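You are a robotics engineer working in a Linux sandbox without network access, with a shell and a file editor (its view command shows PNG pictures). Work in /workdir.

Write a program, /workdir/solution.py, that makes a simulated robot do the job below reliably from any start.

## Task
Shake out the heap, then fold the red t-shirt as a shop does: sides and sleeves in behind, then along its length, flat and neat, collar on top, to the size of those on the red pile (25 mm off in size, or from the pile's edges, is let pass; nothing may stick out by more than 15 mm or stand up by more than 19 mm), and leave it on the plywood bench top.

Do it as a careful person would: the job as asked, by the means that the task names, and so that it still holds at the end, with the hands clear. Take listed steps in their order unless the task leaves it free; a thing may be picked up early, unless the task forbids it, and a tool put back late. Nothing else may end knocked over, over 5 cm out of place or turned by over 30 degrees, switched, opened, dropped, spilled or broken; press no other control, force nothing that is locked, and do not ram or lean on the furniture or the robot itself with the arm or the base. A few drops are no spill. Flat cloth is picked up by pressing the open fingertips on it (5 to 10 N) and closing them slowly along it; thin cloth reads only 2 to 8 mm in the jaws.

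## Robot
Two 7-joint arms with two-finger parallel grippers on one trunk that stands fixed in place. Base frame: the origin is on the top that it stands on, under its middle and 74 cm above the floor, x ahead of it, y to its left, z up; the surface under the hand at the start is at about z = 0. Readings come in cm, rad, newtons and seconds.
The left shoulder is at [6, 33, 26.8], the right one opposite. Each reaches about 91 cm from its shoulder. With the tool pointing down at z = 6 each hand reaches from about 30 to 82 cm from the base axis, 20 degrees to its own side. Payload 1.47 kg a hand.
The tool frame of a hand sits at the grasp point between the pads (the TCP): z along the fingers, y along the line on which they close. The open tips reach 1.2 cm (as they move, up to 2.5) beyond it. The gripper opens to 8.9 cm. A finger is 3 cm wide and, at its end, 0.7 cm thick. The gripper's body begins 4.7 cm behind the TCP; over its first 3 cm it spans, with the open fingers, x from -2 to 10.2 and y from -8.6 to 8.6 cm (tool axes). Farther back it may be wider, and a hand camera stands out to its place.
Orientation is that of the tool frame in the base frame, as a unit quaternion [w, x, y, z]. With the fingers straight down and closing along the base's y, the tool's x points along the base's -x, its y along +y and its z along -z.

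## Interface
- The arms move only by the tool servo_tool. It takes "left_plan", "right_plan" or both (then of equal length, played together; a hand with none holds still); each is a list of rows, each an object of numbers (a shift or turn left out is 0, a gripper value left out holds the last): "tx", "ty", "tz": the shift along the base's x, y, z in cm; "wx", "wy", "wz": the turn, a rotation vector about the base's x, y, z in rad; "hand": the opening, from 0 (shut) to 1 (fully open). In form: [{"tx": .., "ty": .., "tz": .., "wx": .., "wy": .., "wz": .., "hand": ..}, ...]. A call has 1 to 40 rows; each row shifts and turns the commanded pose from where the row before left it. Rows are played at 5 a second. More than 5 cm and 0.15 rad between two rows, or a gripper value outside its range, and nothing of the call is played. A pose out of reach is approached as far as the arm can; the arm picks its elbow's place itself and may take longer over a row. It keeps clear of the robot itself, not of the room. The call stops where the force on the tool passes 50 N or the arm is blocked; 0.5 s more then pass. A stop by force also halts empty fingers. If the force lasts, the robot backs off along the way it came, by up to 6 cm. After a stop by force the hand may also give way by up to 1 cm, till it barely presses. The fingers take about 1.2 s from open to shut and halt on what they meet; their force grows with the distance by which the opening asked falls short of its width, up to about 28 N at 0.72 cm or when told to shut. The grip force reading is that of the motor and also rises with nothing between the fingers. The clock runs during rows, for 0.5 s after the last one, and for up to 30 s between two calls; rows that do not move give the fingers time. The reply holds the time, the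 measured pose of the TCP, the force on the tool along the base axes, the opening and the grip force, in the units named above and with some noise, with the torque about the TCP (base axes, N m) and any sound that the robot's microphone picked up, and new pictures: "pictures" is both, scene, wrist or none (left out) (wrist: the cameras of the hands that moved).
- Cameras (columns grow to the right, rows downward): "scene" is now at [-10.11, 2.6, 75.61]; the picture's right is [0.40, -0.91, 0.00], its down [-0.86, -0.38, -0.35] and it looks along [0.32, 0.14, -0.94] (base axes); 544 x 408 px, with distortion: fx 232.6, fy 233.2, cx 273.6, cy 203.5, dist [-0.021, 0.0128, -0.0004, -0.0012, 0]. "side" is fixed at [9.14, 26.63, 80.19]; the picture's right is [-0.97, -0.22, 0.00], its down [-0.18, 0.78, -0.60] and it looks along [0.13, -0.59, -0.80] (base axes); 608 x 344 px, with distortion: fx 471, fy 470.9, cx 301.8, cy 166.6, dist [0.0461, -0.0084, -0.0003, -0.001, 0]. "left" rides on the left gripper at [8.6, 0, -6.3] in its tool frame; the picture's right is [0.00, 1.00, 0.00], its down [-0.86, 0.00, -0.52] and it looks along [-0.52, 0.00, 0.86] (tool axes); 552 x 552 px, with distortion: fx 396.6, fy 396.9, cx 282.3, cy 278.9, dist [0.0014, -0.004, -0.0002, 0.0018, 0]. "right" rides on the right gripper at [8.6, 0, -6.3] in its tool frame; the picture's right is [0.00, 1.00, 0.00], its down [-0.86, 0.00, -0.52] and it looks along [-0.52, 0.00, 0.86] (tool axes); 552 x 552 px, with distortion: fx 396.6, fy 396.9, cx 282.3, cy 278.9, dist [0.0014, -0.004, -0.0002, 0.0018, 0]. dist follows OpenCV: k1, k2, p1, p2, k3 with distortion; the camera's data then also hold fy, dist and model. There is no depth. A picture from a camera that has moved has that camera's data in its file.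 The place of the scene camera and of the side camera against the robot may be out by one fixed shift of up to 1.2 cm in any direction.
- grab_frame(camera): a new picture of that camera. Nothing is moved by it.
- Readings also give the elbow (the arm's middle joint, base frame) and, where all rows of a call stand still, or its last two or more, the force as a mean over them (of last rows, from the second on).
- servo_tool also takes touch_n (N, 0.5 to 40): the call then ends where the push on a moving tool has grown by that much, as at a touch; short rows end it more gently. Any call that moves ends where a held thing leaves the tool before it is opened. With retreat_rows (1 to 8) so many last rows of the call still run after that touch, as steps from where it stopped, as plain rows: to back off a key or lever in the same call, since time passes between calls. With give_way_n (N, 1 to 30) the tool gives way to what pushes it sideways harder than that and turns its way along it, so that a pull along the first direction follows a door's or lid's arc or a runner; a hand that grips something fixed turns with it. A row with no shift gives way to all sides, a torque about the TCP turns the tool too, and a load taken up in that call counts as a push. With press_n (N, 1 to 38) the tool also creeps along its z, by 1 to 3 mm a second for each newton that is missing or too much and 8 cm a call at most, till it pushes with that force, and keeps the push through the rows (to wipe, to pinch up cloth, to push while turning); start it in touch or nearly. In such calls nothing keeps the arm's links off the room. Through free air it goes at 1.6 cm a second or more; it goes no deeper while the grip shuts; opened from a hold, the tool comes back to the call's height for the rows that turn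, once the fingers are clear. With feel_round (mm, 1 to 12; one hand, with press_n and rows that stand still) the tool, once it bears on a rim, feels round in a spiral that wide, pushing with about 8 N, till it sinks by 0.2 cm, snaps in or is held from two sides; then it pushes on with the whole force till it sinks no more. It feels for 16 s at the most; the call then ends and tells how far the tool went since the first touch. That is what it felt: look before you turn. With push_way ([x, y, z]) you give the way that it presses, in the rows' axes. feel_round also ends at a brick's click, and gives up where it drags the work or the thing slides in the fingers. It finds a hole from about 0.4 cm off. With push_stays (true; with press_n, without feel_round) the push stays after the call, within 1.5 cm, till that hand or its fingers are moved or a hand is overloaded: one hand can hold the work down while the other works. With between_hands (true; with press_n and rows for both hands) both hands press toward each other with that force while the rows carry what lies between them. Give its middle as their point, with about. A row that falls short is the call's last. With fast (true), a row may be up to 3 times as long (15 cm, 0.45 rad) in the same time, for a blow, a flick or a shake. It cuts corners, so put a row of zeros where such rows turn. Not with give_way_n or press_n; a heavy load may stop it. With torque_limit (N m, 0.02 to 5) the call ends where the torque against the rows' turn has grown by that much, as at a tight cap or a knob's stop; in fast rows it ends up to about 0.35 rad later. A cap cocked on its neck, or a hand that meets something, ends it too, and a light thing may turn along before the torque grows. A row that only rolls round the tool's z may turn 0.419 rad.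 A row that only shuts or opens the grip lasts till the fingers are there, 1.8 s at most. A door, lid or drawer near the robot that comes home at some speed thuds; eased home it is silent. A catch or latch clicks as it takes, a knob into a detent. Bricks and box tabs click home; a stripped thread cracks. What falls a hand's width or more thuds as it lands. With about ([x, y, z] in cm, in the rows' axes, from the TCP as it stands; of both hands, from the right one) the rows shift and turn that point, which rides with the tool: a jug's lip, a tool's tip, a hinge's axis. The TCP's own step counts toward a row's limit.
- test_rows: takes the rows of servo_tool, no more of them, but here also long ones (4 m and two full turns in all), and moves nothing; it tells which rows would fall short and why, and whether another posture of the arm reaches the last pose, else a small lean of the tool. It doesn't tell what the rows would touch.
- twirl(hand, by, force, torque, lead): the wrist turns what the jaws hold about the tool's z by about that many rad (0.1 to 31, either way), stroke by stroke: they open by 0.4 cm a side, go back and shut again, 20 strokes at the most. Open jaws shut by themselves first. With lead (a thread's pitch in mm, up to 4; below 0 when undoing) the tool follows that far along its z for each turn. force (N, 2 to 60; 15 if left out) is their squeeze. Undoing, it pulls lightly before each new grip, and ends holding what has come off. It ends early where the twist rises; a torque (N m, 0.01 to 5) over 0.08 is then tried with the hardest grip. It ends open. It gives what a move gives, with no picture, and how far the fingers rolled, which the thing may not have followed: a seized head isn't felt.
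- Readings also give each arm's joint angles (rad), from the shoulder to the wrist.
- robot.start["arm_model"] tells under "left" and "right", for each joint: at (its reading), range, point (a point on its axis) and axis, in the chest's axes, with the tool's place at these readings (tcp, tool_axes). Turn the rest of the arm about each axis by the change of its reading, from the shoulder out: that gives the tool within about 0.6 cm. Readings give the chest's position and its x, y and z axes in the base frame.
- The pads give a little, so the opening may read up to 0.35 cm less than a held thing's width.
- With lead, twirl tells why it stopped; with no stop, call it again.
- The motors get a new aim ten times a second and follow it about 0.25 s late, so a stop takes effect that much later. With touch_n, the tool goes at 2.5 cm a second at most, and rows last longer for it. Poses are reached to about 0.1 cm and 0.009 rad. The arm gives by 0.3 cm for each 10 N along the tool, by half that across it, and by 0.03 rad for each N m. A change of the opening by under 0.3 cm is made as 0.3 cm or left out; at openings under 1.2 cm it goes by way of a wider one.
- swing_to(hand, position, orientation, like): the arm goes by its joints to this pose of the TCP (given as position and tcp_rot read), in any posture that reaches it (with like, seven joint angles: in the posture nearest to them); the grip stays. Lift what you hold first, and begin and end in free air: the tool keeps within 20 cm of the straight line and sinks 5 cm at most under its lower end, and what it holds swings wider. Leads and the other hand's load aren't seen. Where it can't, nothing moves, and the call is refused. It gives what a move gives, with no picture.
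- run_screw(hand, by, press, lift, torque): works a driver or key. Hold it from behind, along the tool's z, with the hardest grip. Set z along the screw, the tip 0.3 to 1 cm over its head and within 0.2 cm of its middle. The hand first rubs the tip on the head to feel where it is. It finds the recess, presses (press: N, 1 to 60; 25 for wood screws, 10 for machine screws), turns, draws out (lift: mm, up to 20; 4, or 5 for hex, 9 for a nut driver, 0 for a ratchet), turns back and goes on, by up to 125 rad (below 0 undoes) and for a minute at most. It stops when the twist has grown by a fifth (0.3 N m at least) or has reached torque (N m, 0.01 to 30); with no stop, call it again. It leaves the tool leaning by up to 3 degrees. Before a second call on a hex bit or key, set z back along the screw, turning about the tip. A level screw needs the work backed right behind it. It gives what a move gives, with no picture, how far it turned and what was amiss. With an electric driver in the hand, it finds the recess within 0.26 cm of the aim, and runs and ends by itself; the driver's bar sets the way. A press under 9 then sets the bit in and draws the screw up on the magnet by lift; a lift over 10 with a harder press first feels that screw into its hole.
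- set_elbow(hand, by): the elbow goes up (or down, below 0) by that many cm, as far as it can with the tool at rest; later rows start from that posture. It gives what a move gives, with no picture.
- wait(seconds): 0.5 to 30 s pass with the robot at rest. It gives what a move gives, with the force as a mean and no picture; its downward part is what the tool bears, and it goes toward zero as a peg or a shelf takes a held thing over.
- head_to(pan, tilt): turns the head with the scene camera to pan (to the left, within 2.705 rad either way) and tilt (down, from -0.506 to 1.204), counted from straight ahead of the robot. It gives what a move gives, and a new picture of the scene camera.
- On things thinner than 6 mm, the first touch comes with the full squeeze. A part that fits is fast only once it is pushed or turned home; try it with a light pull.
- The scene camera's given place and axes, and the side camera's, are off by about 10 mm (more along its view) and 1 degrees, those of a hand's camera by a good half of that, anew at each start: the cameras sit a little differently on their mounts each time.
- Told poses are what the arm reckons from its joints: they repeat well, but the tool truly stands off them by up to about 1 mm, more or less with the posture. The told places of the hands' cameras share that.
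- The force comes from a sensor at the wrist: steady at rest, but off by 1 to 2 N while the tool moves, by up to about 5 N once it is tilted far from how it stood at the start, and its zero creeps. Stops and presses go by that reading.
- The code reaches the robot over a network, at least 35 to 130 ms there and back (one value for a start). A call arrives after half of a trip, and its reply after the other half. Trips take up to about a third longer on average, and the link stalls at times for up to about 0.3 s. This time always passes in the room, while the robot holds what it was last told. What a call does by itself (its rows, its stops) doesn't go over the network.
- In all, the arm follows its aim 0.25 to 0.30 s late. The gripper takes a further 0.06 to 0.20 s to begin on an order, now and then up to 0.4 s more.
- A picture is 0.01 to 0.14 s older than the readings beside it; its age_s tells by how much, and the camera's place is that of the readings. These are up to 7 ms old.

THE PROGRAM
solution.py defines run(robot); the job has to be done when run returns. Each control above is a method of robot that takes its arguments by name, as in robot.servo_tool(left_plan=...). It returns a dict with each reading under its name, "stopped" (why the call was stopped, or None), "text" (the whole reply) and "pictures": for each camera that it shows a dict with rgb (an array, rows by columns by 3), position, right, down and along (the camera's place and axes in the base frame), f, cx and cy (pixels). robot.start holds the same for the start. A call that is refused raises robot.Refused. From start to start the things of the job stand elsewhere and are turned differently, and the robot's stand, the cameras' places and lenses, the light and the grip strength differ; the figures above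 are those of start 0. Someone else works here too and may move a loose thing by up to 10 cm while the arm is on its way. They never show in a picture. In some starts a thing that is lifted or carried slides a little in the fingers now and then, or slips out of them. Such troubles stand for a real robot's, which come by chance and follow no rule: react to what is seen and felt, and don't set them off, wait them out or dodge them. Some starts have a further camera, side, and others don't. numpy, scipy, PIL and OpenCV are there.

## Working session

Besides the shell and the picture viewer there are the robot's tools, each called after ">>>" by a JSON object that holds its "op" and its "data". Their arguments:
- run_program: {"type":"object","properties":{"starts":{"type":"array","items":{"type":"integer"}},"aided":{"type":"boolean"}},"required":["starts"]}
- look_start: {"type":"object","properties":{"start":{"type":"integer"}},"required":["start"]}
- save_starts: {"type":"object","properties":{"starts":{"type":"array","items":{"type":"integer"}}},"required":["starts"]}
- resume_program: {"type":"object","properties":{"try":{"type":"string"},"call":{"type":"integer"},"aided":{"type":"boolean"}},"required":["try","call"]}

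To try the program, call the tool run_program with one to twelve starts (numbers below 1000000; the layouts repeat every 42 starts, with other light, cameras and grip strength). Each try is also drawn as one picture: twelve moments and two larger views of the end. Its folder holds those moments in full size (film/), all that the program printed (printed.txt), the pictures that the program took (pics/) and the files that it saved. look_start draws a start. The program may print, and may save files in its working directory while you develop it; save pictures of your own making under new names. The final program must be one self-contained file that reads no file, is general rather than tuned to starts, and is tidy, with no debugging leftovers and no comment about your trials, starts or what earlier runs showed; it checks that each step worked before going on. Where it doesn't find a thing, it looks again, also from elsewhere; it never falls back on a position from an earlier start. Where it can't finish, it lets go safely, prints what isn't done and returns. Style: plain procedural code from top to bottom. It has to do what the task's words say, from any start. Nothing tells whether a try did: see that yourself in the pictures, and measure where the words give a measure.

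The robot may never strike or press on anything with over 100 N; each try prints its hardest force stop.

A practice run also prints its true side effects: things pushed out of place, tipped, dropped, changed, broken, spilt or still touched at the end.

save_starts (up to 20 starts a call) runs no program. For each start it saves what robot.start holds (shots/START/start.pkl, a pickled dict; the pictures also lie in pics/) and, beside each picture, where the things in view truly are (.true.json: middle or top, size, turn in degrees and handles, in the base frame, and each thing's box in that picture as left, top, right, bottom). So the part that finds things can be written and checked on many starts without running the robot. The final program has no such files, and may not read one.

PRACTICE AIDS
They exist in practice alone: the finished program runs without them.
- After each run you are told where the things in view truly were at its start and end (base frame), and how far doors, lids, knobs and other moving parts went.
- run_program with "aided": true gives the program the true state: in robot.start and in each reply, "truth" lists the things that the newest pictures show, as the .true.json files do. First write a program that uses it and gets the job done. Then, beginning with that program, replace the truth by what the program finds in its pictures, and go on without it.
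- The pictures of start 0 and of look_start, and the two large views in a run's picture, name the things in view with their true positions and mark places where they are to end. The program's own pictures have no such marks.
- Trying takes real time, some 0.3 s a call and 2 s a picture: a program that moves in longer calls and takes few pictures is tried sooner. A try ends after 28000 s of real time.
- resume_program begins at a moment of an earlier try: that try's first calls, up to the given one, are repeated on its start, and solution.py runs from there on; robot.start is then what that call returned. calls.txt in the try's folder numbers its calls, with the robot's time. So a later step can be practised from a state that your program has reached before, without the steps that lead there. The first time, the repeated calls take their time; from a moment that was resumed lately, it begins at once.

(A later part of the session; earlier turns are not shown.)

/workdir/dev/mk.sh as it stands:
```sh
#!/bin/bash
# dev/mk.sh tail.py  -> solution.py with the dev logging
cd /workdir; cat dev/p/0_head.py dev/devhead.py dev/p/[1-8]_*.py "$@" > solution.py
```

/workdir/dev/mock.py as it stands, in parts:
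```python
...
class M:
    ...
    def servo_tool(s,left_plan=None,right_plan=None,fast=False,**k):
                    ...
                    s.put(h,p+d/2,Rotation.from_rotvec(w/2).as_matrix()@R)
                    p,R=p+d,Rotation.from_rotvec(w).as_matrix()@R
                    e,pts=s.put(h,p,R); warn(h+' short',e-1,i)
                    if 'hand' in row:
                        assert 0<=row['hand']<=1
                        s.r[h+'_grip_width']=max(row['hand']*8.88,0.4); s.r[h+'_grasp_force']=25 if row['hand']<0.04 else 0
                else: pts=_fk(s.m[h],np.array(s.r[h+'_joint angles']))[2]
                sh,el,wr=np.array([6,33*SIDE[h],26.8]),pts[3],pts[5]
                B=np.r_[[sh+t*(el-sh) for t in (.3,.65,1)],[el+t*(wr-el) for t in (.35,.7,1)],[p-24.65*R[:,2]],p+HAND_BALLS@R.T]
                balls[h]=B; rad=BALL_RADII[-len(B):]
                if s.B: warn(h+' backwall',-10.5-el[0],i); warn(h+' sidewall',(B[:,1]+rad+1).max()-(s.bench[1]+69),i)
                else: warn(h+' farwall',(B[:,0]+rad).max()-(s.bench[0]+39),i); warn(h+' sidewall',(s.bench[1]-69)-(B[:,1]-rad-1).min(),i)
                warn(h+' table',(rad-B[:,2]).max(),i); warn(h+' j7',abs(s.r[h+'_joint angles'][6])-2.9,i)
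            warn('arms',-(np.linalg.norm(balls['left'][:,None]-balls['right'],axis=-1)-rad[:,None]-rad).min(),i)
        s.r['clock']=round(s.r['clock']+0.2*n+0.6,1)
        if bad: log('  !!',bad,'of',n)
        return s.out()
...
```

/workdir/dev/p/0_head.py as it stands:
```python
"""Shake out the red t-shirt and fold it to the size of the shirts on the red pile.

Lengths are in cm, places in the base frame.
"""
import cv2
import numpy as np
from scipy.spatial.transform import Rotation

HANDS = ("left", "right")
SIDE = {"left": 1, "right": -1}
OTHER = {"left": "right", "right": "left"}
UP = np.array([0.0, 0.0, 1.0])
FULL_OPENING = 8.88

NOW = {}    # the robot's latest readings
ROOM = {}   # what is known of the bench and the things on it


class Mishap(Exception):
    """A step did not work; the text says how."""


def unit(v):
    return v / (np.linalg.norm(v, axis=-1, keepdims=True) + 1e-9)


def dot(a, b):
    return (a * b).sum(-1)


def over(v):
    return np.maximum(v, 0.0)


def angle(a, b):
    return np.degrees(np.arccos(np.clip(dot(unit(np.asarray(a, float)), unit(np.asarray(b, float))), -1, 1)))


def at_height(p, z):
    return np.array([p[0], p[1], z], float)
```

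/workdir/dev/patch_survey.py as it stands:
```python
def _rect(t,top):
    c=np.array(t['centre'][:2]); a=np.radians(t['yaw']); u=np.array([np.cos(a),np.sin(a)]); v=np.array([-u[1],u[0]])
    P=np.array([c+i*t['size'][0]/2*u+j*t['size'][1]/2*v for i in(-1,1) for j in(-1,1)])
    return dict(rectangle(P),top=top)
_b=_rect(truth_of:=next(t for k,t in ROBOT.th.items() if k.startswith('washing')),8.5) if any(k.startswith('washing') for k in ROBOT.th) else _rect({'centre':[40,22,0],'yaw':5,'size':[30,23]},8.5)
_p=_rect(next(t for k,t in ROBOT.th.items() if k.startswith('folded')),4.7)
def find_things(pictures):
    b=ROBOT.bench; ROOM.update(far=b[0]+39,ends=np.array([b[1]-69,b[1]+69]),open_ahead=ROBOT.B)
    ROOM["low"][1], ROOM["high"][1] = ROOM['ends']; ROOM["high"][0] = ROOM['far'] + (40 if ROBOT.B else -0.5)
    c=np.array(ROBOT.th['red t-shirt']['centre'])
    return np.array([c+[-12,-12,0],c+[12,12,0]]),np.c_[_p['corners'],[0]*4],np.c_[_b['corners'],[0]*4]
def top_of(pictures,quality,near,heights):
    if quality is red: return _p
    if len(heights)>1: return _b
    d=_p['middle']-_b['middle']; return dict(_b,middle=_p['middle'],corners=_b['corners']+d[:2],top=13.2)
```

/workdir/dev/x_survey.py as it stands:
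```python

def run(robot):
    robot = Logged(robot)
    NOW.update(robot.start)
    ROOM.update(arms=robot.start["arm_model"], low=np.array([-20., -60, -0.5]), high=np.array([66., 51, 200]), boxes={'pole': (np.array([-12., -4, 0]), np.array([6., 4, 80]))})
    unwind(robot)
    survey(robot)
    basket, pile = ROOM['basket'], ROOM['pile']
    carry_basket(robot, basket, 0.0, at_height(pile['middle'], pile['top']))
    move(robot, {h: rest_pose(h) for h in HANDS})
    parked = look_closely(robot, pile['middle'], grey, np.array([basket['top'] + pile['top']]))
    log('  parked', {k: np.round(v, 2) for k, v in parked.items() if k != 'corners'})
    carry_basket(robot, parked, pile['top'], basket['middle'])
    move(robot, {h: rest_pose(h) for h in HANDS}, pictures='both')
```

```bash
cd /workdir; sed -i 's/\[p-24.65\*R\[:,2\]\],//' dev/mock.py; dev/mk.sh dev/x_survey.py; for s in 0 1 2 15 17 21 28 5 6 11 19 23 25 39; do echo "== $s"; timeout 120 python3 dev/mock.py $s /workdir/dev/patch_survey.py 2>&1 | tail -3; grep -E '!!|plan|choices' /tmp/mock/log.txt; grep '^#' /tmp/mock/log.txt | tail -1; done
```

```text
== 0
  basket choices [np.float64(28.3), np.float64(27.9), np.float64(41.2), np.float64(40.8), np.float64(15.7), np.float64(15.4), np.float64(5.9), np.float64(0.3)] heights [0.  1.5 1.5 1.5 1.5 1.5 1.5 1.5 1.5 1.5 1.5 1.5 1.8 6.4 6.4 6.4 6.4 6.4 6.4 6.4 6.4 6.4 6.4 6.4 6.4 6.4 6.4 6.4 5.9]
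  basket choices [np.float64(28.3), np.float64(27.9), np.float64(41.2), np.float64(40.8), np.float64(15.7), np.float64(15.4), np.float64(5.9), np.float64(0.3)] heights [4.7 6.4 6.4 6.4 6.4 6.4 6.4 6.4 6.4 6.4 6.4 6.4 6.4 6.4 6.4 6.4 1.8 1.5 1.5 1.5 1.5 1.5 1.5 1.5 1.5 1.5 1.5 1.5 1.2]
#27 [    2] 57.4 6rows   
== 1
  plan right walls 0.0 short 0.2 things 0.0 clash 0.0 detour [6. 0. 0.] long 0
  basket choices [np.float64(32.0), np.float64(31.7), np.float64(52.2), np.float64(51.9), np.float64(15.7), np.float64(15.3), np.float64(5.6), np.float64(0.3)] heights [0.  1.5 1.5 1.5 1.5 1.5 1.5 1.5 1.5 1.5 1.5 1.5 1.5 1.5 1.5 1.5 1.5 1.6 6.4 6.4 6.4 6.4 6.4 6.4 6.4 6.4 6.4 6.4 6.4 6.4 6.4 6.4 5.9]
  basket choices [np.float64(32.0), np.float64(31.7), np.float64(52.2), np.float64(51.9), np.float64(15.7), np.float64(15.3), np.float64(5.6), np.float64(0.3)] heights [4.7 6.4 6.4 6.4 6.4 6.4 6.4 6.4 6.4 6.4 6.4 6.4 6.4 6.4 6.4 1.6 1.5 1.5 1.5 1.5 1.5 1.5 1.5 1.5 1.5 1.5 1.5 1.5 1.5 1.5 1.5 1.5 1.2]
#27 [    2] 59.2 6rows   
== 2
  plan right walls 0.0 short 0.3 things 0.0 clash 0.0 detour [6. 0. 0.] long 0
  basket choices [np.float64(31.5), np.float64(31.2), np.float64(50.3), np.float64(50.1), np.float64(6.1), np.float64(5.7), np.float64(5.7), np.float64(3.3)] heights [0.  1.5 1.5 1.5 1.5 1.5 1.5 1.5 1.5 1.5 1.5 1.5 1.5 1.5 1.5 6.4 6.4 6.4 6.4 6.4 6.4 6.4 6.4 6.4 6.4 6.4 6.4 6.4 6.4 6.4 5.9]
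  plan right walls 0.0 short 0.5 things 3.0 clash 0.0 detour [0. 0. 0.] long 0
  plan right walls 0.0 short 0.0 things 3.0 clash 0.0 detour [0. 0. 0.] long 0
  plan right walls 0.0 short 0.0 things 3.0 clash 0.0 detour [0. 0. 0.] long 0
  basket choices [np.float64(31.5), np.float64(31.2), np.float64(50.3), np.float64(50.1), np.float64(6.1), np.float64(5.7), np.float64(5.7), np.float64(3.3)] heights [4.7 6.4 6.4 6.4 6.4 6.4 6.4 6.4 6.4 6.4 6.4 6.4 6.4 6.4 6.4 6.4 1.5 1.5 1.5 1.5 1.5 1.5 1.5 1.5 1.5 1.5 1.5 1.5 1.5 1.5 1.2]
  plan right walls 0.0 short 0.1 things 3.0 clash 0.0 detour [0. 0. 0.] long 0
  plan right walls 0.0 short 0.0 things 3.0 clash 0.0 detour [0. 0. 0.] long 0
  plan right walls 0.0 short 0.0 things 3.0 clash 0.0 detour [0. 0. 0.] long 0
  plan right walls 0.0 short 0.0 things 3.0 clash 0.0 detour [0. 0. 0.] long 0
  plan right walls 0.0 short 0.5 things 1.8 clash 0.0 detour [0. 0. 0.] long 0
#27 [    2] 59.0 5rows   
== 15
  plan right walls 0.0 short 0.3 things 0.0 clash 0.0 detour [6. 0. 0.] long 0
  basket choices [np.float64(24.4), np.float64(24.0), np.float64(42.5), np.float64(42.2), np.float64(7.3), np.float64(6.9), np.float64(5.6), np.float64(0.2)] heights [0.  1.5 1.5 1.5 1.5 1.5 1.5 1.5 1.5 1.5 1.5 6.4 6.4 6.4 6.4 6.4 6.4 6.4 6.4 6.4 6.4 6.4 6.4 6.4 6.4 6.4 5.9]
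  basket choices [np.float64(24.4), np.float64(24.0), np.float64(42.5), np.float64(42.2), np.float64(7.8), np.float64(7.4), np.float64(5.6), np.float64(0.2)] heights [4.7 6.4 6.4 6.4 6.4 6.4 6.4 6.4 6.4 6.4 6.4 6.4 6.4 6.4 6.4 6.4 1.5 1.5 1.5 1.5 1.5 1.5 1.5 1.5 1.5 1.5 1.2]
#27 [    2] 56.6 5rows   
== 17
  basket choices [np.float64(22.6), np.float64(22.3), np.float64(41.7), np.float64(41.4), np.float64(10.0), np.float64(9.6), np.float64(5.6), np.float64(0.3)] heights [0.  1.5 1.5 1.5 1.5 1.5 1.5 1.5 1.5 1.5 1.5 1.5 1.6 6.4 6.4 6.4 6.4 6.4 6.4 6.4 6.4 6.4 6.4 6.4 6.4 6.4 6.4 6.4 5.9]
  basket choices [np.float64(22.6), np.float64(22.3), np.float64(41.7), np.float64(41.4), np.float64(10.8), np.float64(10.4), np.float64(5.6), np.float64(0.3)] heights [4.7 6.4 6.4 6.4 6.4 6.4 6.4 6.4 6.4 6.4 6.4 6.4 6.4 6.4 6.4 6.4 1.6 1.5 1.5 1.5 1.5 1.5 1.5 1.5 1.5 1.5 1.5 1.5 1.2]
#27 [    2] 57.2 5rows   
== 21
  plan right walls 0.0 short 0.3 things 0.0 clash 0.0 detour [6. 0. 0.] long 0
  basket choices [np.float64(29.3), np.float64(29.0), np.float64(50.2), np.float64(50.1), np.float64(5.7), np.float64(3.9), np.float64(5.8), np.float64(0.3)] heights [0.  1.5 1.5 1.5 1.5 1.5 1.5 1.5 1.5 1.5 1.5 1.6 6.4 6.4 6.4 6.4 6.4 6.4 6.4 6.4 6.4 6.4 6.4 6.4 6.4 6.4 6.4 5.9]
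  basket choices [np.float64(29.3), np.float64(29.0), np.float64(50.2), np.float64(50.1), np.float64(5.7), np.float64(3.9), np.float64(5.8), np.float64(0.3)] heights [4.7 6.4 6.4 6.4 6.4 6.4 6.4 6.4 6.4 6.4 6.4 6.4 6.4 6.4 6.4 6.4 1.6 1.5 1.5 1.5 1.5 1.5 1.5 1.5 1.5 1.5 1.5 1.2]
#27 [    2] 57.2 5rows   
== 28
  basket choices [np.float64(29.7), np.float64(29.3), np.float64(47.5), np.float64(47.2), np.float64(12.1), np.float64(11.7), np.float64(5.6), np.float64(0.3)] heights [0.  1.5 1.5 1.5 1.5 1.5 1.5 1.5 1.5 1.5 1.5 1.5 1.5 1.5 1.5 1.5 1.6 6.4 6.4 6.4 6.4 6.4 6.4 6.4 6.4 6.4 6.4 6.4 6.4 6.4 6.4 5.9]
  basket choices [np.float64(29.7), np.float64(29.3), np.float64(47.5), np.float64(47.2), np.float64(12.1), np.float64(11.7), np.float64(5.6), np.float64(0.3)] heights [4.7 6.4 6.4 6.4 6.4 6.4 6.4 6.4 6.4 6.4 6.4 6.4 6.4 6.4 6.4 1.6 1.5 1.5 1.5 1.5 1.5 1.5 1.5 1.5 1.5 1.5 1.5 1.5 1.5 1.5 1.5 1.2]
#27 [    2] 58.6 6rows   
== 5
  basket choices [np.float64(15.2), np.float64(15.0), np.float64(36.3), np.float64(36.1), np.float64(9.9), np.float64(9.4), np.float64(6.0), np.float64(0.3)] heights [ 0.   7.2 12.  16.7 16.7 16.7 16.7 16.7 16.7 16.7 16.7 16.7 16.7 16.7 16.7 16.7 16.7 12.   7.2  6.4  6.4  6.4  5.9]
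  basket choices [np.float64(15.2), np.float64(15.0), np.float64(36.3), np.float64(36.1), np.float64(9.8), np.float64(9.4), np.float64(6.0), np.float64(0.3)] heights [ 4.7  6.4  6.4  6.4  7.2 12.  16.7 16.7 16.7 16.7 16.7 16.7 16.7 16.7 16.7 16.7 16.7 16.7 16.7 16.7 12.   7.2  1.2]
  plan right walls 0.0 short 5.3 things 0.0 clash 0.0 detour [0. 0. 0.] long 0
#27 [    2] 53.6 5rows   
== 6
  basket choices [np.float64(17.3), np.float64(17.1), np.float64(38.1), np.float64(38.0), np.float64(7.3), np.float64(6.9), np.float64(5.6), np.float64(0.3)] heights [ 0.   7.3 12.1 16.7 16.7 16.7 16.7 16.7 16.7 16.7 16.7 16.7 16.7 16.7 16.7 16.7 16.7 16.7 12.1  7.3  6.4  5.9]
  basket choices [np.float64(17.3), np.float64(17.1), np.float64(38.1), np.float64(38.0), np.float64(7.2), np.float64(6.9), np.float64(5.6), np.float64(0.3)] heights [ 4.7  6.4  7.3 12.1 16.7 16.7 16.7 16.7 16.7 16.7 16.7 16.7 16.7 16.7 16.7 16.7 16.7 16.7 16.7 12.1  7.3  1.2]
#27 [    1] 53.0 5rows   
== 11
  plan left walls 0.0 short 0.2 things 0.0 clash 0.0 detour [6. 0. 0.] long 0
  basket choices [np.float64(5.8), np.float64(3.5), np.float64(6.5), np.float64(6.2), np.float64(39.9), np.float64(39.6), np.float64(21.6), np.float64(21.2)] heights [ 0.  16.7 16.7 16.7 16.7 16.7 16.7 16.7 16.7 16.7 16.7 16.7 16.7 16.7 16.7 16.7 12.   7.2  6.4  6.4  6.4  6.4  6.4  5.9]
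  plan left walls 0.0 short 0.5 things 3.2 clash 0.0 detour [0. 0. 0.] long 0
  plan left walls 0.0 short 0.0 things 3.2 clash 0.0 detour [0. 0. 0.] long 0
  plan left walls 0.0 short 0.4 things 1.1 clash 0.0 detour [0. 0. 0.] long 0
  basket choices [np.float64(5.8), np.float64(3.3), np.float64(6.5), np.float64(6.2), np.float64(39.9), np.float64(39.6), np.float64(21.6), np.float64(21.2)] heights [ 4.7  6.4  6.4  6.4  6.4  6.4  7.2 12.  16.7 16.7 16.7 16.7 16.7 16.7 16.7 16.7 16.7 16.7 16.7 16.7 16.7 16.7 16.7  1.2]
  plan left walls 0.0 short 0.3 things 3.0 clash 0.0 detour [0. 0. 0.] long 0
  plan left walls 0.0 short 0.0 things 3.2 clash 0.0 detour [0. 0. 0.] long 0
  plan left walls 0.0 short 0.0 things 3.2 clash 0.0 detour [0. 0. 0.] long 0
  plan left walls 0.0 short 0.4 things 1.8 clash 0.0 detour [0. 0. 0.] long 0
#27 [    2] 56.2 6rows   
== 19
  plan left walls 0.0 short 0.3 things 0.0 clash 0.0 detour [6. 0. 0.] long 0
  basket choices [np.float64(6.1), np.float64(1.6), np.float64(10.9), np.float64(10.6), np.float64(38.6), np.float64(38.2), np.float64(21.6), np.float64(21.2)] heights [ 0.   2.1  7.  11.9 16.7 16.7 16.7 16.7 16.7 16.7 16.7 16.7 16.7 16.7 16.7 16.7 16.7 11.9  7.   6.4  6.4  6.4  6.4  6.4  5.9]
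  basket choices [np.float64(6.1), np.float64(1.6), np.float64(10.9), np.float64(10.6), np.float64(38.6), np.float64(38.2), np.float64(21.6), np.float64(21.2)] heights [ 4.7  6.4  6.4  6.4  6.4  6.4  7.  11.9 16.7 16.7 16.7 16.7 16.7 16.7 16.7 16.7 16.7 16.7 16.7 16.7 16.7 11.9  7.   2.1  1.2]
#27 [    1] 55.4 6rows   
== 23
  basket choices [np.float64(25.7), np.float64(25.2), np.float64(41.1), np.float64(40.8), np.float64(5.9), np.float64(2.6), np.float64(6.3), np.float64(2.2)] heights [ 0.   6.9 11.9 16.7 16.7 16.7 16.7 16.7 16.7 16.7 16.7 16.7 16.7 16.7 16.7 16.7 16.7 11.9  6.9  6.4  6.4  6.4  5.9]
  plan right walls 0.0 short 0.4 things 0.0 clash 0.0 detour [6. 0. 0.] long 0
  basket choices [np.float64(25.7), np.float64(25.2), np.float64(41.1), np.float64(40.8), np.float64(5.9), np.float64(2.6), np.float64(6.3), np.float64(2.2)] heights [ 4.7  6.4  6.4  6.4  6.9 11.9 16.7 16.7 16.7 16.7 16.7 16.7 16.7 16.7 16.7 16.7 16.7 16.7 16.7 16.7 11.9  6.9  1.2]
#27 [    1] 54.0 6rows   
== 25
  basket choices [np.float64(13.9), np.float64(13.5), np.float64(33.3), np.float64(33.0), np.float64(17.7), np.float64(17.3), np.float64(5.7), np.float64(0.2)] heights [ 0.   1.5  2.5  7.3 12.1 16.7 16.7 16.7 16.7 16.7 16.7 16.7 16.7 16.7 16.7 16.7 16.7 16.7 12.1  7.3  6.4  6.4  6.4  6.4  5.9]
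  basket choices [np.float64(13.9), np.float64(13.5), np.float64(33.3), np.float64(33.0), np.float64(17.7), np.float64(17.3), np.float64(5.7), np.float64(0.2)] heights [ 4.7  6.4  6.4  6.4  6.4  7.3 12.1 16.7 16.7 16.7 16.7 16.7 16.7 16.7 16.7 16.7 16.7 16.7 16.7 16.7 12.1  7.3  2.5  1.5  1.2]
#27 [    1] 54.2 5rows   
== 39
  basket choices [np.float64(18.6), np.float64(18.3), np.float64(39.6), np.float64(39.4), np.float64(11.6), np.float64(11.2), np.float64(5.5), np.float64(0.2)] heights [ 0.   1.5  1.7  6.7 11.7 16.7 16.7 16.7 16.7 16.7 16.7 16.7 16.7 16.7 16.7 16.7 16.7 16.7 11.7  6.7  6.4  6.4  6.4  6.4  5.9]
  basket choices [np.float64(18.6), np.float64(18.3), np.float64(39.6), np.float64(39.4), np.float64(11.6), np.float64(11.2), np.float64(5.5), np.float64(0.2)] heights [ 4.7  6.4  6.4  6.4  6.4  6.7 11.7 16.7 16.7 16.7 16.7 16.7 16.7 16.7 16.7 16.7 16.7 16.7 16.7 16.7 11.7  6.7  1.7  1.5  1.2]
  plan right walls 0.0 short 4.2 things 0.0 clash 0.0 detour [0. 0. 0.] long 0
#27 [    1] 54.0 5rows   
```

>>> {"op": "run_program", "data": {"starts": [0,1,2,15,17,21,5,6,11,19,23,39], "aided": true}}

```text
start 0: the program ran to its end; ended at 71 s after 27 calls; force stops 0; side effects: none; picture: runs/009_start0/film.png
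truly, at the start (base frame, cm): plywood bench top top [34.0, -22.0, 0.0], turned -90.0 degrees; red t-shirt middle [18.6, -5.4, 4.6], its own corners (two of the hem, then the upper outer ends) [[8.8, -1.1, 0.2], [12.0, -3.0, 0.2], [9.0, -9.3, 3.0], [9.1, -8.0, 0.4]], the middle of its top edge [24.5, -7.5, 7.9], 13% lying open; washing basket middle [46.3, 27.1, 4.3], turned 151.0 degrees
truly, at the end (base frame, cm): plywood bench top top [34.0, -22.0, 0.0], turned -90.0 degrees; red t-shirt middle [18.6, -5.4, 4.6], its own corners (two of the hem, then the upper outer ends) [[8.8, -1.1, 0.2], [12.0, -3.0, 0.2], [9.0, -9.3, 3.0], [9.1, -8.0, 0.4]], the middle of its top edge [24.5, -7.5, 7.9], 13% lying open; washing basket middle [44.0, 31.7, 4.3], turned 149.0 degrees

start 1: the program ran to its end; ended at 71 s after 27 calls; force stops 0; side effects: tee pile was pushed out of place; picture: runs/009_start1/film.png
truly, at the start (base frame, cm): plywood bench top top [34.0, -27.0, 0.0], turned -90.0 degrees; red t-shirt middle [18.7, -10.4, 4.6], its own corners (two of the hem, then the upper outer ends) [[8.8, -6.1, 0.2], [12.0, -8.0, 0.2], [9.0, -14.3, 3.0], [9.1, -13.0, 0.4]], the middle of its top edge [24.5, -12.5, 7.9], 13% lying open; folded red t-shirt middle [21.9, -69.8, 3.7], turned -84.0 degrees; folded red t-shirt middle [23.3, -68.7, 1.7], turned -87.0 degrees; shirt board middle [22.5, -69.4, 0.4], turned -85.0 degrees; washing basket middle [34.3, 27.9, 4.3], turned -176.0 degrees
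truly, at the end (base frame, cm): plywood bench top top [34.0, -27.0, 0.0], turned -90.0 degrees; red t-shirt middle [18.7, -10.4, 4.6], its own corners (two of the hem, then the upper outer ends) [[8.8, -6.1, 0.2], [12.0, -8.0, 0.2], [9.0, -14.3, 3.0], [9.1, -13.0, 0.4]], the middle of its top edge [24.5, -12.5, 7.9], 13% lying open; washing basket middle [32.5, 28.3, 4.3], turned -177.0 degrees

start 2: the program ran to its end; ended at 73 s after 27 calls; force stops 0; side effects: none; picture: runs/009_start2/film.png
truly, at the start (base frame, cm): plywood bench top top [34.0, -27.0, 0.0], turned -90.0 degrees; red t-shirt middle [19.4, -11.6, 4.6], its own corners (two of the hem, then the upper outer ends) [[29.2, -15.9, 0.2], [26.0, -14.0, 0.2], [29.0, -7.7, 3.0], [28.9, -9.0, 0.4]], the middle of its top edge [13.5, -9.5, 7.9], 12% lying open; washing basket middle [33.4, 15.3, 4.3], turned 176.0 degrees; folded red t-shirt middle [16.5, -68.6, 3.7], turned -83.0 degrees; folded red t-shirt middle [18.0, -67.3, 1.7], turned -86.0 degrees; shirt board middle [17.2, -68.1, 0.4], turned -84.0 degrees
truly, at the end (base frame, cm): plywood bench top top [34.0, -27.0, 0.0], turned -90.0 degrees; red t-shirt middle [19.4, -11.6, 4.6], its own corners (two of the hem, then the upper outer ends) [[29.2, -15.9, 0.2], [26.0, -14.0, 0.2], [29.0, -7.7, 3.0], [28.9, -9.0, 0.4]], the middle of its top edge [13.5, -9.5, 7.9], 12% lying open; washing basket middle [32.3, 15.5, 4.3], turned 175.0 degrees

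start 15: the program crashed; ended at 48 s after 21 calls; force stops 0; side effects: none; picture: runs/009_start15/film.png
truly, at the start (base frame, cm): plywood bench top top [34.0, -27.0, 0.0], turned -90.0 degrees; red t-shirt middle [19.6, -12.5, 4.1], its own corners (two of the hem, then the upper outer ends) [[29.1, -11.2, 0.9], [18.8, -14.7, 0.1], [28.2, -1.8, 0.8], [27.1, -18.9, 0.1]], the middle of its top edge [9.0, -9.1, 0.4], 12% lying open; washing basket middle [45.0, 17.1, 4.3], turned 175.0 degrees; folded red t-shirt middle [18.6, -59.4, 3.7], turned -102.0 degrees; folded red t-shirt middle [20.1, -59.1, 1.7], turned -104.0 degrees; shirt board middle [19.3, -59.2, 0.4], turned -103.0 degrees
truly, at the end (base frame, cm): plywood bench top top [34.0, -27.0, 0.0], turned -90.0 degrees; red t-shirt middle [19.6, -12.5, 4.1], its own corners (two of the hem, then the upper outer ends) [[29.1, -11.2, 0.9], [18.8, -14.7, 0.1], [28.2, -1.8, 0.8], [27.1, -18.9, 0.1]], the middle of its top edge [9.0, -9.1, 0.4], 12% lying open
Traceback (most recent call last):
  File "solution.py", line 604, in run
    parked = look_closely(robot, pile['middle'], grey, np.array([basket['top'] + pile['top']]))
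  File "solution.py", line 525, in look_closely
    return top_of(pictures, quality, near, heights)
  File "solution.py", line 510, in top_of
    raise Mishap("a thing on the bench was not seen from close by")
<run_path>.Mishap: a thing on the bench was not seen from close by

start 17: the program ran to its end; ended at 69 s after 27 calls; force stops 0; side effects: tee pile was pushed out of place; picture: runs/009_start17/film.png
truly, at the start (base frame, cm): plywood bench top top [29.0, -27.0, 0.0], turned -90.0 degrees; red t-shirt middle [14.4, -11.6, 4.6], its own corners (two of the hem, then the upper outer ends) [[24.2, -15.9, 0.2], [21.0, -14.0, 0.2], [24.0, -7.7, 3.0], [23.9, -9.0, 0.4]], the middle of its top edge [8.6, -9.5, 7.9], 12% lying open; folded red t-shirt middle [12.8, -60.3, 3.7], turned -105.0 degrees; folded red t-shirt middle [14.2, -59.6, 1.7], turned -108.0 degrees; washing basket middle [36.0, 19.2, 4.3], turned 177.0 degrees; shirt board middle [13.5, -60.1, 0.4], turned -107.0 degrees
truly, at the end (base frame, cm): plywood bench top top [29.0, -27.0, 0.0], turned -90.0 degrees; red t-shirt middle [14.4, -11.6, 4.6], its own corners (two of the hem, then the upper outer ends) [[24.2, -15.9, 0.2], [21.0, -14.0, 0.2], [24.0, -7.7, 3.0], [23.9, -9.0, 0.4]], the middle of its top edge [8.6, -9.5, 7.9], 12% lying open; washing basket middle [31.4, 19.7, 4.3], turned 177.0 degrees

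start 21: the program crashed; ended at 54 s after 21 calls; force stops 0; side effects: none; picture: runs/009_start21/film.png
truly, at the start (base frame, cm): plywood bench top top [34.0, -27.0, 0.0], turned -90.0 degrees; red t-shirt middle [19.6, -12.5, 4.1], its own corners (two of the hem, then the upper outer ends) [[29.1, -11.2, 0.9], [18.8, -14.7, 0.1], [28.2, -1.8, 0.8], [27.2, -18.9, 0.1]], the middle of its top edge [9.0, -9.1, 0.4], 12% lying open; washing basket middle [48.5, 15.9, 4.3], turned -169.0 degrees; folded red t-shirt middle [16.2, -67.5, 3.7], turned -85.0 degrees; folded red t-shirt middle [17.7, -66.6, 1.7], turned -88.0 degrees; shirt board middle [16.8, -67.1, 0.4], turned -87.0 degrees
truly, at the end (base frame, cm): plywood bench top top [34.0, -27.0, 0.0], turned -90.0 degrees; red t-shirt middle [19.6, -12.5, 4.1], its own corners (two of the hem, then the upper outer ends) [[29.1, -11.2, 0.9], [18.8, -14.7, 0.1], [28.2, -1.8, 0.8], [27.2, -18.9, 0.1]], the middle of its top edge [9.0, -9.1, 0.4], 12% lying open
Traceback (most recent call last):
  File "solution.py", line 604, in run
    parked = look_closely(robot, pile['middle'], grey, np.array([basket['top'] + pile['top']]))
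  File "solution.py", line 525, in look_closely
    return top_of(pictures, quality, near, heights)
  File "solution.py", line 510, in top_of
    raise Mishap("a thing on the bench was not seen from close by")
<run_path>.Mishap: a thing on the bench was not seen from close by

start 5: the program crashed; ended at 51 s after 23 calls; force stops 0; side effects: none; picture: runs/009_start5/film.png
truly, at the start (base frame, cm): plywood bench top top [21.0, -8.0, 0.0], turned 90.0 degrees; red t-shirt middle [36.3, -24.6, 4.6], its own corners (two of the hem, then the upper outer ends) [[46.2, -28.9, 0.2], [43.0, -27.0, 0.2], [46.0, -20.7, 3.0], [45.9, -22.1, 0.4]], the middle of its top edge [30.5, -22.5, 7.9], 13% lying open; washing basket middle [26.8, -55.6, 4.3], turned 20.0 degrees
truly, at the end (base frame, cm): plywood bench top top [21.0, -8.0, 0.0], turned 90.0 degrees; red t-shirt middle [36.3, -24.6, 4.6], its own corners (two of the hem, then the upper outer ends) [[46.2, -28.9, 0.2], [43.0, -27.0, 0.2], [46.0, -20.7, 3.0], [45.9, -22.1, 0.4]], the middle of its top edge [30.5, -22.5, 7.9], 13% lying open; washing basket middle [35.8, 35.3, 9.0], turned 19.0 degrees; folded red t-shirt middle [35.0, 34.9, 3.7], turned 94.0 degrees; folded red t-shirt middle [33.5, 34.0, 1.7], turned 91.0 degrees; shirt board middle [34.4, 34.4, 0.4], turned 93.0 degrees
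Traceback (most recent call last):
  File "solution.py", line 606, in run
    carry_basket(robot, parked, pile['top'], basket['middle'])
    ~~~~~~~~~~~~^^^^^^^^^^^^^^^^^^^^^^^^^^^^^^^^^^^^^^^^^^^^^^
  File "solution.py", line 588, in carry_basket
    raise Mishap("the basket's rim was missed")
<run_path>.Mishap: the basket's rim was missed

start 6: the program crashed; ended at 51 s after 23 calls; force stops 0; side effects: none; picture: runs/009_start6/film.png
truly, at the start (base frame, cm): plywood bench top top [21.0, -8.0, 0.0], turned 90.0 degrees; red t-shirt middle [36.3, -24.6, 4.6], its own corners (two of the hem, then the upper outer ends) [[46.2, -28.9, 0.2], [43.0, -27.0, 0.2], [46.0, -20.7, 3.0], [45.9, -22.1, 0.4]], the middle of its top edge [30.5, -22.5, 7.9], 13% lying open; washing basket middle [28.5, -57.2, 4.3], turned 29.0 degrees; folded red t-shirt middle [37.3, 22.5, 3.7], turned 94.0 degrees; folded red t-shirt middle [35.8, 21.6, 1.7], turned 92.0 degrees; shirt board middle [36.7, 22.1, 0.4], turned 93.0 degrees
truly, at the end (base frame, cm): plywood bench top top [21.0, -8.0, 0.0], turned 90.0 degrees; red t-shirt middle [36.3, -24.6, 4.6], its own corners (two of the hem, then the upper outer ends) [[46.2, -28.9, 0.2], [43.0, -27.0, 0.2], [46.0, -20.7, 3.0], [45.9, -22.1, 0.4]], the middle of its top edge [30.5, -22.5, 7.9], 13% lying open; washing basket middle [38.1, 22.1, 9.0], turned 29.0 degrees; folded red t-shirt middle [37.3, 22.5, 3.7], turned 94.0 degrees; folded red t-shirt middle [35.8, 21.6, 1.7], turned 92.0 degrees; shirt board middle [36.7, 22.1, 0.4], turned 93.0 degrees
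Traceback (most recent call last):
  File "solution.py", line 606, in run
    carry_basket(robot, parked, pile['top'], basket['middle'])
    ~~~~~~~~~~~~^^^^^^^^^^^^^^^^^^^^^^^^^^^^^^^^^^^^^^^^^^^^^^
  File "solution.py", line 588, in carry_basket
    raise Mishap("the basket's rim was missed")
<run_path>.Mishap: the basket's rim was missed

start 11: the program ran to its end; ended at 68 s after 27 calls; force stops 0; side effects: none; picture: runs/009_start11/film.png
truly, at the start (base frame, cm): plywood bench top top [21.0, 22.0, 0.0], turned 90.0 degrees; red t-shirt middle [36.4, 5.4, 4.6], its own corners (two of the hem, then the upper outer ends) [[46.2, 1.1, 0.2], [43.0, 3.0, 0.2], [46.0, 9.3, 3.0], [45.9, 7.9, 0.4]], the middle of its top edge [30.5, 7.5, 7.9], 13% lying open; folded red t-shirt middle [32.1, 62.0, 3.7], turned 89.0 degrees; washing basket middle [30.0, -20.6, 4.3], turned 12.0 degrees; folded red t-shirt middle [30.4, 61.7, 1.7], turned 87.0 degrees; shirt board middle [31.5, 61.6, 0.4], turned 88.0 degrees
truly, at the end (base frame, cm): plywood bench top top [21.0, 22.0, 0.0], turned 90.0 degrees; red t-shirt middle [36.4, 5.4, 4.6], its own corners (two of the hem, then the upper outer ends) [[46.2, 1.1, 0.2], [43.0, 3.0, 0.2], [46.0, 9.3, 3.0], [45.9, 7.9, 0.4]], the middle of its top edge [30.5, 7.5, 7.9], 13% lying open; washing basket middle [29.4, -22.2, 4.3], turned 12.0 degrees; folded red t-shirt middle [32.1, 62.0, 3.7], turned 89.0 degrees

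start 19: the program ran to its end; ended at 64 s after 27 calls; force stops 0; side effects: none; picture: runs/009_start19/film.png
truly, at the start (base frame, cm): plywood bench top top [21.0, 22.0, 0.0], turned 90.0 degrees; red t-shirt middle [35.4, 7.5, 4.1], its own corners (two of the hem, then the upper outer ends) [[25.9, 6.2, 0.9], [36.2, 9.7, 0.1], [26.8, -3.2, 0.8], [27.9, 13.9, 0.1]], the middle of its top edge [46.0, 4.0, 0.4], 12% lying open; folded red t-shirt middle [31.8, 62.8, 3.7], turned 75.0 degrees; folded red t-shirt middle [30.4, 62.2, 1.7], turned 72.0 degrees; shirt board middle [31.1, 62.6, 0.4], turned 73.0 degrees; washing basket middle [30.4, -28.5, 4.3], turned 20.0 degrees
truly, at the end (base frame, cm): plywood bench top top [21.0, 22.0, 0.0], turned 90.0 degrees; red t-shirt middle [35.4, 7.5, 4.1], its own corners (two of the hem, then the upper outer ends) [[25.9, 6.2, 0.9], [36.2, 9.7, 0.1], [26.8, -3.2, 0.8], [27.9, 13.9, 0.1]], the middle of its top edge [46.0, 4.0, 0.4], 12% lying open; washing basket middle [31.1, -33.0, 4.3], turned 19.0 degrees

start 23: the program crashed; ended at 49 s after 22 calls; force stops 1, the hardest at 50 N; side effects: shirt basket is still touched; picture: runs/009_start23/film.png
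truly, at the start (base frame, cm): plywood bench top top [21.0, -18.0, 0.0], turned 90.0 degrees; red t-shirt middle [35.4, -32.5, 4.1], its own corners (two of the hem, then the upper outer ends) [[25.9, -33.8, 0.9], [36.2, -30.3, 0.1], [26.7, -43.2, 0.8], [27.9, -26.1, 0.1]], the middle of its top edge [46.0, -36.0, 0.4], 12% lying open; washing basket middle [27.4, -63.3, 4.3], turned -25.0 degrees; folded red t-shirt middle [36.7, 21.9, 3.7], turned 106.0 degrees; folded red t-shirt middle [35.6, 21.0, 1.7], turned 103.0 degrees; shirt board middle [36.2, 21.4, 0.4], turned 105.0 degrees
truly, at the end (base frame, cm): plywood bench top top [21.0, -18.0, 0.0], turned 90.0 degrees; red t-shirt middle [35.4, -32.5, 4.1], its own corners (two of the hem, then the upper outer ends) [[25.9, -33.8, 0.9], [36.2, -30.3, 0.1], [26.7, -43.2, 0.8], [27.9, -26.1, 0.1]], the middle of its top edge [46.0, -36.0, 0.4], 12% lying open; washing basket middle [38.4, 21.8, 8.8], turned -25.0 degrees; folded red t-shirt middle [36.7, 22.0, 3.7], turned 106.0 degrees; folded red t-shirt middle [35.6, 21.0, 1.7], turned 103.0 degrees; shirt board middle [36.2, 21.4, 0.4], turned 105.0 degrees
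Traceback (most recent call last):
  File "solution.py", line 606, in run
    carry_basket(robot, parked, pile['top'], basket['middle'])
    ~~~~~~~~~~~~^^^^^^^^^^^^^^^^^^^^^^^^^^^^^^^^^^^^^^^^^^^^^^
  File "solution.py", line 585, in carry_basket
    move(robot, {hand: (places[0] + 14 * UP, R), OTHER[hand]: aside, "open": {hand: 5.0}}, {hand: (places[0], R), "step": 4.0})
    ~~~~^^^^^^^^^^^^^^^^^^^^^^^^^^^^^^^^^^^^^^^^^^^^^^^^^^^^^^^^^^^^^^^^^^^^^^^^^^^^^^^^^^^^^^^^^^^^^^^^^^^^^^^^^^^^^^^^^^^^^^^
  File "solution.py", line 314, in move
    raise Mishap("a move " + NOW["stopped"].split(";")[0])
<run_path>.Mishap: a move stopped in row 10 (right hand): the force on the tool passed its limit at 50 N (the readings are from after the stop)

start 39: the program crashed; ended at 52 s after 23 calls; force stops 0; side effects: none; picture: runs/009_start39/film.png
truly, at the start (base frame, cm): plywood bench top top [21.0, -8.0, 0.0], turned 90.0 degrees; red t-shirt middle [35.4, -22.5, 4.1], its own corners (two of the hem, then the upper outer ends) [[25.9, -23.8, 0.9], [36.2, -20.3, 0.1], [26.8, -33.2, 0.8], [27.9, -16.1, 0.1]], the middle of its top edge [46.0, -25.9, 0.4], 12% lying open; washing basket middle [26.0, -59.7, 4.3], turned 10.0 degrees; folded red t-shirt middle [37.6, 31.5, 3.7], turned 88.0 degrees; folded red t-shirt middle [35.9, 31.5, 1.7], turned 86.0 degrees
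truly, at the end (base frame, cm): plywood bench top top [21.0, -8.0, 0.0], turned 90.0 degrees; red t-shirt middle [35.4, -22.5, 4.1], its own corners (two of the hem, then the upper outer ends) [[25.9, -23.8, 0.9], [36.2, -20.3, 0.1], [26.8, -33.2, 0.8], [27.9, -16.1, 0.1]], the middle of its top edge [46.0, -25.9, 0.4], 12% lying open; washing basket middle [37.4, 32.3, 9.0], turned 10.0 degrees; folded red t-shirt middle [37.6, 31.5, 3.7], turned 88.0 degrees; folded red t-shirt middle [35.9, 31.5, 1.7], turned 86.0 degrees; shirt board middle [36.9, 31.2, 0.4], turned 87.0 degrees
Traceback (most recent call last):
  File "solution.py", line 606, in run
    carry_basket(robot, parked, pile['top'], basket['middle'])
    ~~~~~~~~~~~~^^^^^^^^^^^^^^^^^^^^^^^^^^^^^^^^^^^^^^^^^^^^^^
  File "solution.py", line 588, in carry_basket
    raise Mishap("the basket's rim was missed")
<run_path>.Mishap: the basket's rim was missed
```

```bash
cd /workdir; for s in 0 1 2 15 17 21 5 6 11 19 23 39; do echo "== $s"; grep -vE '^#|^    [lrTB] ' runs/009_start$s/log.txt | cut -c1-260 | grep -v choices; done; ls runs/009_start1 runs/009_start1/pics
```

```text
== 0
  floor 2400 0.88 0.0458
  bench 73.5 [-91.5 108.5] True heap [16.3 -5.4  0. ] 1565 pile [ 17.2 -67.3   0. ] 4684 basket [47.2 30.4  0. ]
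  plan right walls 0.0 short 0.3 things 0.0 clash 0.0 detour [6. 0. 0.] long 0
  pile {'middle': array([ 19.8, -64.6,   0. ]), 'axis': array([1. , 0.1, 0. ]), 'length': np.float64(35.8), 'width': np.float64(28.6), 'top': np.float64(3.8)} 
  basket {'middle': array([46.2, 27.4,  0. ]), 'axis': array([ 0.9, -0.5,  0. ]), 'length': np.float64(30.57), 'width': np.float64(23.46), 'top': np.float64(9.2)} 
  [([20.3, -65.1, 3.7], -82.0), ([46.3, 27.1, 4.3], 151.0)]
  parked {'middle': array([ 22.3, -68.4,   0. ]), 'axis': array([ 0.8, -0.5,  0. ]), 'length': np.float64(23.02), 'width': np.float64(18.96), 'top': np.float64(13.0)}
== 1
  floor 2314 0.89 0.0515
  bench 74.0 [-96.  104.5] True heap [ 17.5 -11.6   0. ] 1528 pile [ 20.1 -72.1   0. ] 4533 basket [32.5 29.2  0. ]
  plan right walls 0.0 short 0.3 things 0.0 clash 0.0 detour [6. 0. 0.] long 0
  plan right walls 0.0 short 0.4 things 0.0 clash 0.0 detour [6. 0. 0.] long 0
  pile {'middle': array([ 21.2, -69.7,   0. ]), 'axis': array([1. , 0.1, 0. ]), 'length': np.float64(35.7), 'width': np.float64(28.3), 'top': np.float64(2.6)} 
  basket {'middle': array([33.9, 28.5,  0. ]), 'axis': array([1. , 0.1, 0. ]), 'length': np.float64(30.7), 'width': np.float64(23.37), 'top': np.float64(8.0)} 
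  [([21.9, -69.8, 3.7], -84.0), ([34.3, 27.9, 4.3], -176.0)]
  parked {'middle': array([ 22.7, -69.2,   0. ]), 'axis': array([1. , 0.1, 0. ]), 'length': np.float64(27.41), 'width': np.float64(23.84), 'top': np.float64(10.6)}
== 2
  floor 2240 0.69 0.0484
  bench 74.0 [-97. 102.] True heap [ 17.6 -11.5   0. ] 1604 pile [ 13.9 -70.7   0. ] 4602 basket [30.9 15.4  0. ]
  plan right walls 0.0 short 0.3 things 0.0 clash 0.0 detour [6. 0. 0.] long 0
  plan right walls 0.0 short 0.3 things 0.0 clash 0.0 detour [  4. -10.   0.] long 0
  pile {'middle': array([ 15.8, -68.5,   0. ]), 'axis': array([1. , 0.1, 0. ]), 'length': np.float64(35.3), 'width': np.float64(28.1), 'top': np.float64(3.4)} 
  basket {'middle': array([33.5, 15. ,  0. ]), 'axis': array([ 1. , -0.1,  0. ]), 'length': np.float64(30.28), 'width': np.float64(23.33), 'top': np.float64(8.8)} 
  [([16.5, -68.6, 3.7], -83.0), ([33.4, 15.3, 4.3], 176.0)]
  parked {'middle': array([ 17.1, -68.3,   0. ]), 'axis': array([ 1. , -0.1,  0. ]), 'length': np.float64(27.1), 'width': np.float64(23.28), 'top': np.float64(12.2)}
== 15
  floor 2240 0.66 0.046
  bench 74.0 [-94.5 104. ] True heap [ 18.7 -11.5   0. ] 1555 pile [ 17.  -60.1   0. ] 4381 basket [46.8 18.8  0. ]
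  pile {'middle': array([ 18.6, -59.6,   0. ]), 'axis': array([ 1. , -0.2,  0. ]), 'length': np.float64(35.1), 'width': np.float64(27.8), 'top': np.float64(3.4)} 
  basket {'middle': array([45.1, 17.4,  0. ]), 'axis': array([ 1. , -0.1,  0. ]), 'length': np.float64(30.13), 'width': np.float64(23.02), 'top': np.float64(8.8)} 
  [([18.6, -59.4, 3.7], -102.0), ([45.0, 17.1, 4.3], 175.0)]
== 17
  floor 2640 0.88 0.0125
  bench 69.0 [-95.  103.5] True heap [ 12.6 -11.4   0. ] 1645 pile [ 11.2 -61.1   0. ] 4290 basket [33.8 19.8  0. ]
  plan right walls 0.0 short 0.4 things 0.0 clash 0.0 detour [6. 0. 0.] long 0
  plan right walls 0.0 short 0.3 things 0.0 clash 0.0 detour [ 0.  0. 10.] long 0
  pile {'middle': array([ 12.8, -59.3,   0. ]), 'axis': array([ 1. , -0.3,  0. ]), 'length': np.float64(35.7), 'width': np.float64(28.3), 'top': np.float64(3.0)} 
  basket {'middle': array([36.5, 19.4,  0. ]), 'axis': array([ 1. , -0.1,  0. ]), 'length': np.float64(30.3), 'width': np.float64(23.23), 'top': np.float64(8.8)} 
  [([14.2, -59.6, 1.7], -108.0), ([36.0, 19.2, 4.3], 177.0)]
  parked {'middle': array([ 12.3, -58.4,   0. ]), 'axis': array([ 1. , -0.1,  0. ]), 'length': np.float64(30.49), 'width': np.float64(24.28), 'top': np.float64(11.8)}
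== 21
  floor 2240 0.95 0.0468
  bench 74.0 [-95.7 103.5] True heap [ 18.7 -11.9   0. ] 1606 pile [ 14.5 -69.8   0. ] 4582 basket [50.  18.2  0. ]
  plan right walls 0.0 short 0.3 things 0.0 clash 0.0 detour [6. 0. 0.] long 0
  plan right walls 0.0 short 0.3 things 0.0 clash 0.0 detour [  4. -10.   0.] long 0
  pile {'middle': array([ 15.8, -67.6,   0. ]), 'axis': array([1. , 0.1, 0. ]), 'length': np.float64(35.3), 'width': np.float64(28.1), 'top': np.float64(3.0)} 
  basket {'middle': array([48.8, 16. ,  0. ]), 'axis': array([1. , 0.2, 0. ]), 'length': np.float64(30.05), 'width': np.float64(23.13), 'top': np.float64(8.0)} 
  [([16.2, -67.5, 3.7], -85.0), ([48.5, 15.9, 4.3], -169.0)]
== 5
  floor 3360 0.94 0.031
  bench 60.5 [-77.   62.5] True heap [ 34.6 -24.9   0. ] 1768 pile [34.6 35.6  0. ] 4283 basket [ 26.4 -60.4   0. ]
  pile {'middle': array([35.4, 35. ,  0. ]), 'axis': array([1. , 0.1, 0. ]), 'length': np.float64(35.6), 'width': np.float64(28.4), 'top': np.float64(3.8)} 
  basket {'middle': array([ 26.6, -55.9,   0. ]), 'axis': array([0.9, 0.3, 0. ]), 'length': np.float64(29.91), 'width': np.float64(23.44), 'top': np.float64(8.0)} 
  [([33.5, 34.0, 1.7], 91.0), ([26.8, -55.6, 4.3], 20.0)]
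  parked {'middle': array([33.8, 39. ,  0. ]), 'axis': array([0.9, 0.3, 0. ]), 'length': np.float64(31.31), 'width': np.float64(16.13), 'top': np.float64(11.8)}
  plan right walls 0.0 short 7.4 things 0.0 clash 0.0 detour [6. 0. 0.] long 0
== 6
  floor 3427 0.49 0.0235
  bench 60.5 [-77.  62.] False heap [ 34.  -24.7   0. ] 1806 pile [37.4 22.9  0. ] 3942 basket [ 26.3 -61.9   0. ]
  pile {'middle': array([38.7, 22.2,  0. ]), 'axis': array([1. , 0.1, 0. ]), 'length': np.float64(35.3), 'width': np.float64(28.1), 'top': np.float64(3.8)} 
  basket {'middle': array([ 28.6, -56.6,   0. ]), 'axis': array([0.9, 0.5, 0. ]), 'length': np.float64(29.93), 'width': np.float64(23.34), 'top': np.float64(8.4)} 
  [([35.8, 21.6, 1.7], 92.0), ([28.5, -57.2, 4.3], 29.0)]
  parked {'middle': array([38.7, 25. ,  0. ]), 'axis': array([0.9, 0.5, 0. ]), 'length': np.float64(25.88), 'width': np.float64(17.23), 'top': np.float64(12.2)}
== 11
  floor 3360 0.77 0.0164
  bench 60.5 [-47.5  90. ] True heap [35.7  5.8  0. ] 1467 pile [32.3 63.   0. ] 4378 basket [ 28.9 -24.    0. ]
  plan left walls 0.0 short 0.3 things 0.0 clash 0.0 detour [6. 0. 0.] long 0
  pile {'middle': array([33.5, 61.6,  0. ]), 'axis': array([ 1., -0.,  0.]), 'length': np.float64(34.9), 'width': np.float64(27.7), 'top': np.float64(3.8)} 
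  basket {'middle': array([ 29.7, -20.9,   0. ]), 'axis': array([1. , 0.2, 0. ]), 'length': np.float64(30.87), 'width': np.float64(23.5), 'top': np.float64(8.0)} 
  [([32.1, 62.0, 3.7], 89.0), ([30.0, -20.6, 4.3], 12.0)]
  plan left walls 0.0 short 0.5 things 2.4 clash 0.0 detour [0. 0. 0.] long 0
  plan left walls 0.0 short 0.0 things 2.3 clash 0.0 detour [0. 0. 0.] long 0
  plan left walls 0.0 short 0.3 things 2.1 clash 0.0 detour [0. 0. 0.] long 0
  parked {'middle': array([34.4, 62. ,  0. ]), 'axis': array([1. , 0.2, 0. ]), 'length': np.float64(30.91), 'width': np.float64(21.51), 'top': np.float64(11.8)}
  plan left walls 0.0 short 0.2 things 1.4 clash 0.0 detour [0. 0. 0.] long 0
  plan left walls 0.0 short 0.0 things 1.4 clash 0.0 detour [0. 0. 0.] long 0
  plan left walls 0.0 short 0.0 things 1.4 clash 0.0 detour [0. 0. 0.] long 0
  plan left walls 0.0 short 0.4 things 1.2 clash 0.0 detour [0. 0. 0.] long 0
== 19
  floor 3360 0.76 0.0152
  bench 61.0 [-47.5  91. ] True heap [35.   6.3  0. ] 1514 pile [32.1 64.3  0. ] 4297 basket [ 28.5 -32.5   0. ]
  plan left walls 0.0 short 0.3 things 0.0 clash 0.0 detour [6. 0. 0.] long 0
  pile {'middle': array([32.5, 62.5,  0. ]), 'axis': array([ 1. , -0.3,  0. ]), 'length': np.float64(35.5), 'width': np.float64(28.3), 'top': np.float64(3.0)} 
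  basket {'middle': array([ 30.1, -28.8,   0. ]), 'axis': array([0.9, 0.3, 0. ]), 'length': np.float64(31.4), 'width': np.float64(24.07), 'top': np.float64(8.0)} 
  [([31.8, 62.8, 3.7], 75.0), ([30.4, -28.5, 4.3], 20.0)]
  parked {'middle': array([31.5, 66.7,  0. ]), 'axis': array([0.9, 0.3, 0. ]), 'length': np.float64(31.37), 'width': np.float64(15.2), 'top': np.float64(11.0)}
== 23
  floor 3360 0.63 0.0231
  bench 60.5 [-87.5  53. ] True heap [ 33.9 -33.6   0. ] 1665 pile [37.3 22.4  0. ] 3902 basket [ 26.1 -69.    0. ]
  plan right walls 0.0 short 0.2 things 0.0 clash 0.0 detour [6. 0. 0.] long 0
  pile {'middle': array([38. , 21.9,  0. ]), 'axis': array([1. , 0.3, 0. ]), 'length': np.float64(35.5), 'width': np.float64(28.4), 'top': np.float64(2.2)} 
  basket {'middle': array([ 26.9, -62.4,   0. ]), 'axis': array([ 0.9, -0.4,  0. ]), 'length': np.float64(30.63), 'width': np.float64(23.74), 'top': np.float64(7.6)} 
  [([35.6, 21.0, 1.7], 103.0), ([27.4, -63.3, 4.3], -25.0)]
  plan right walls 0.0 short 0.4 things 0.0 clash 0.0 detour [6. 0. 0.] long 0
  parked {'middle': array([38.4, 22.3,  0. ]), 'axis': array([ 0.9, -0.4,  0. ]), 'length': np.float64(31.72), 'width': np.float64(21.27), 'top': np.float64(9.8)}
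== 39
  floor 3360 0.8 0.0184
  bench 60.0 [-77.   63.5] True heap [ 34.1 -23.5   0. ] 1588 pile [37.2 32.8  0. ] 4253 basket [ 26.1 -61.6   0. ]
  pile {'middle': array([37.4, 32. ,  0. ]), 'axis': array([ 1., -0.,  0.]), 'length': np.float64(35.2), 'width': np.float64(28.0), 'top': np.float64(4.2)} 
  basket {'middle': array([ 26., -60.,   0.]), 'axis': array([1. , 0.2, 0. ]), 'length': np.float64(30.06), 'width': np.float64(23.16), 'top': np.float64(8.0)} 
  [([35.9, 31.5, 1.7], 86.0), ([26.0, -59.7, 4.3], 10.0)]
  parked {'middle': array([36.6, 35.6,  0. ]), 'axis': array([1. , 0.2, 0. ]), 'length': np.float64(31.15), 'width': np.float64(19.24), 'top': np.float64(12.2)}
runs/009_start1:
calls.pkl
calls.txt
film
film.png
log.txt
pics
printed.txt
solution.py

runs/009_start1/pics:
000_left.json
000_left.png
000_right.json
000_right.png
000_scene.json
000_scene.png
000_side.json
000_side.png
004_left.json
004_left.png
004_right.json
004_right.png
005_left.json
005_left.png
005_right.json
005_right.png
006_left.json
006_left.png
006_right.json
006_right.png
008_left.json
008_left.png
008_right.json
008_right.png
009_right.json
009_right.png
011_right.json
011_right.png
013_left.json
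013_left.png
015_left.json
015_left.png
026_right.json
026_right.png
027_right.json
027_right.png
037_left.json
037_left.png
037_right.json
037_right.png
037_scene.json
037_scene.png
```

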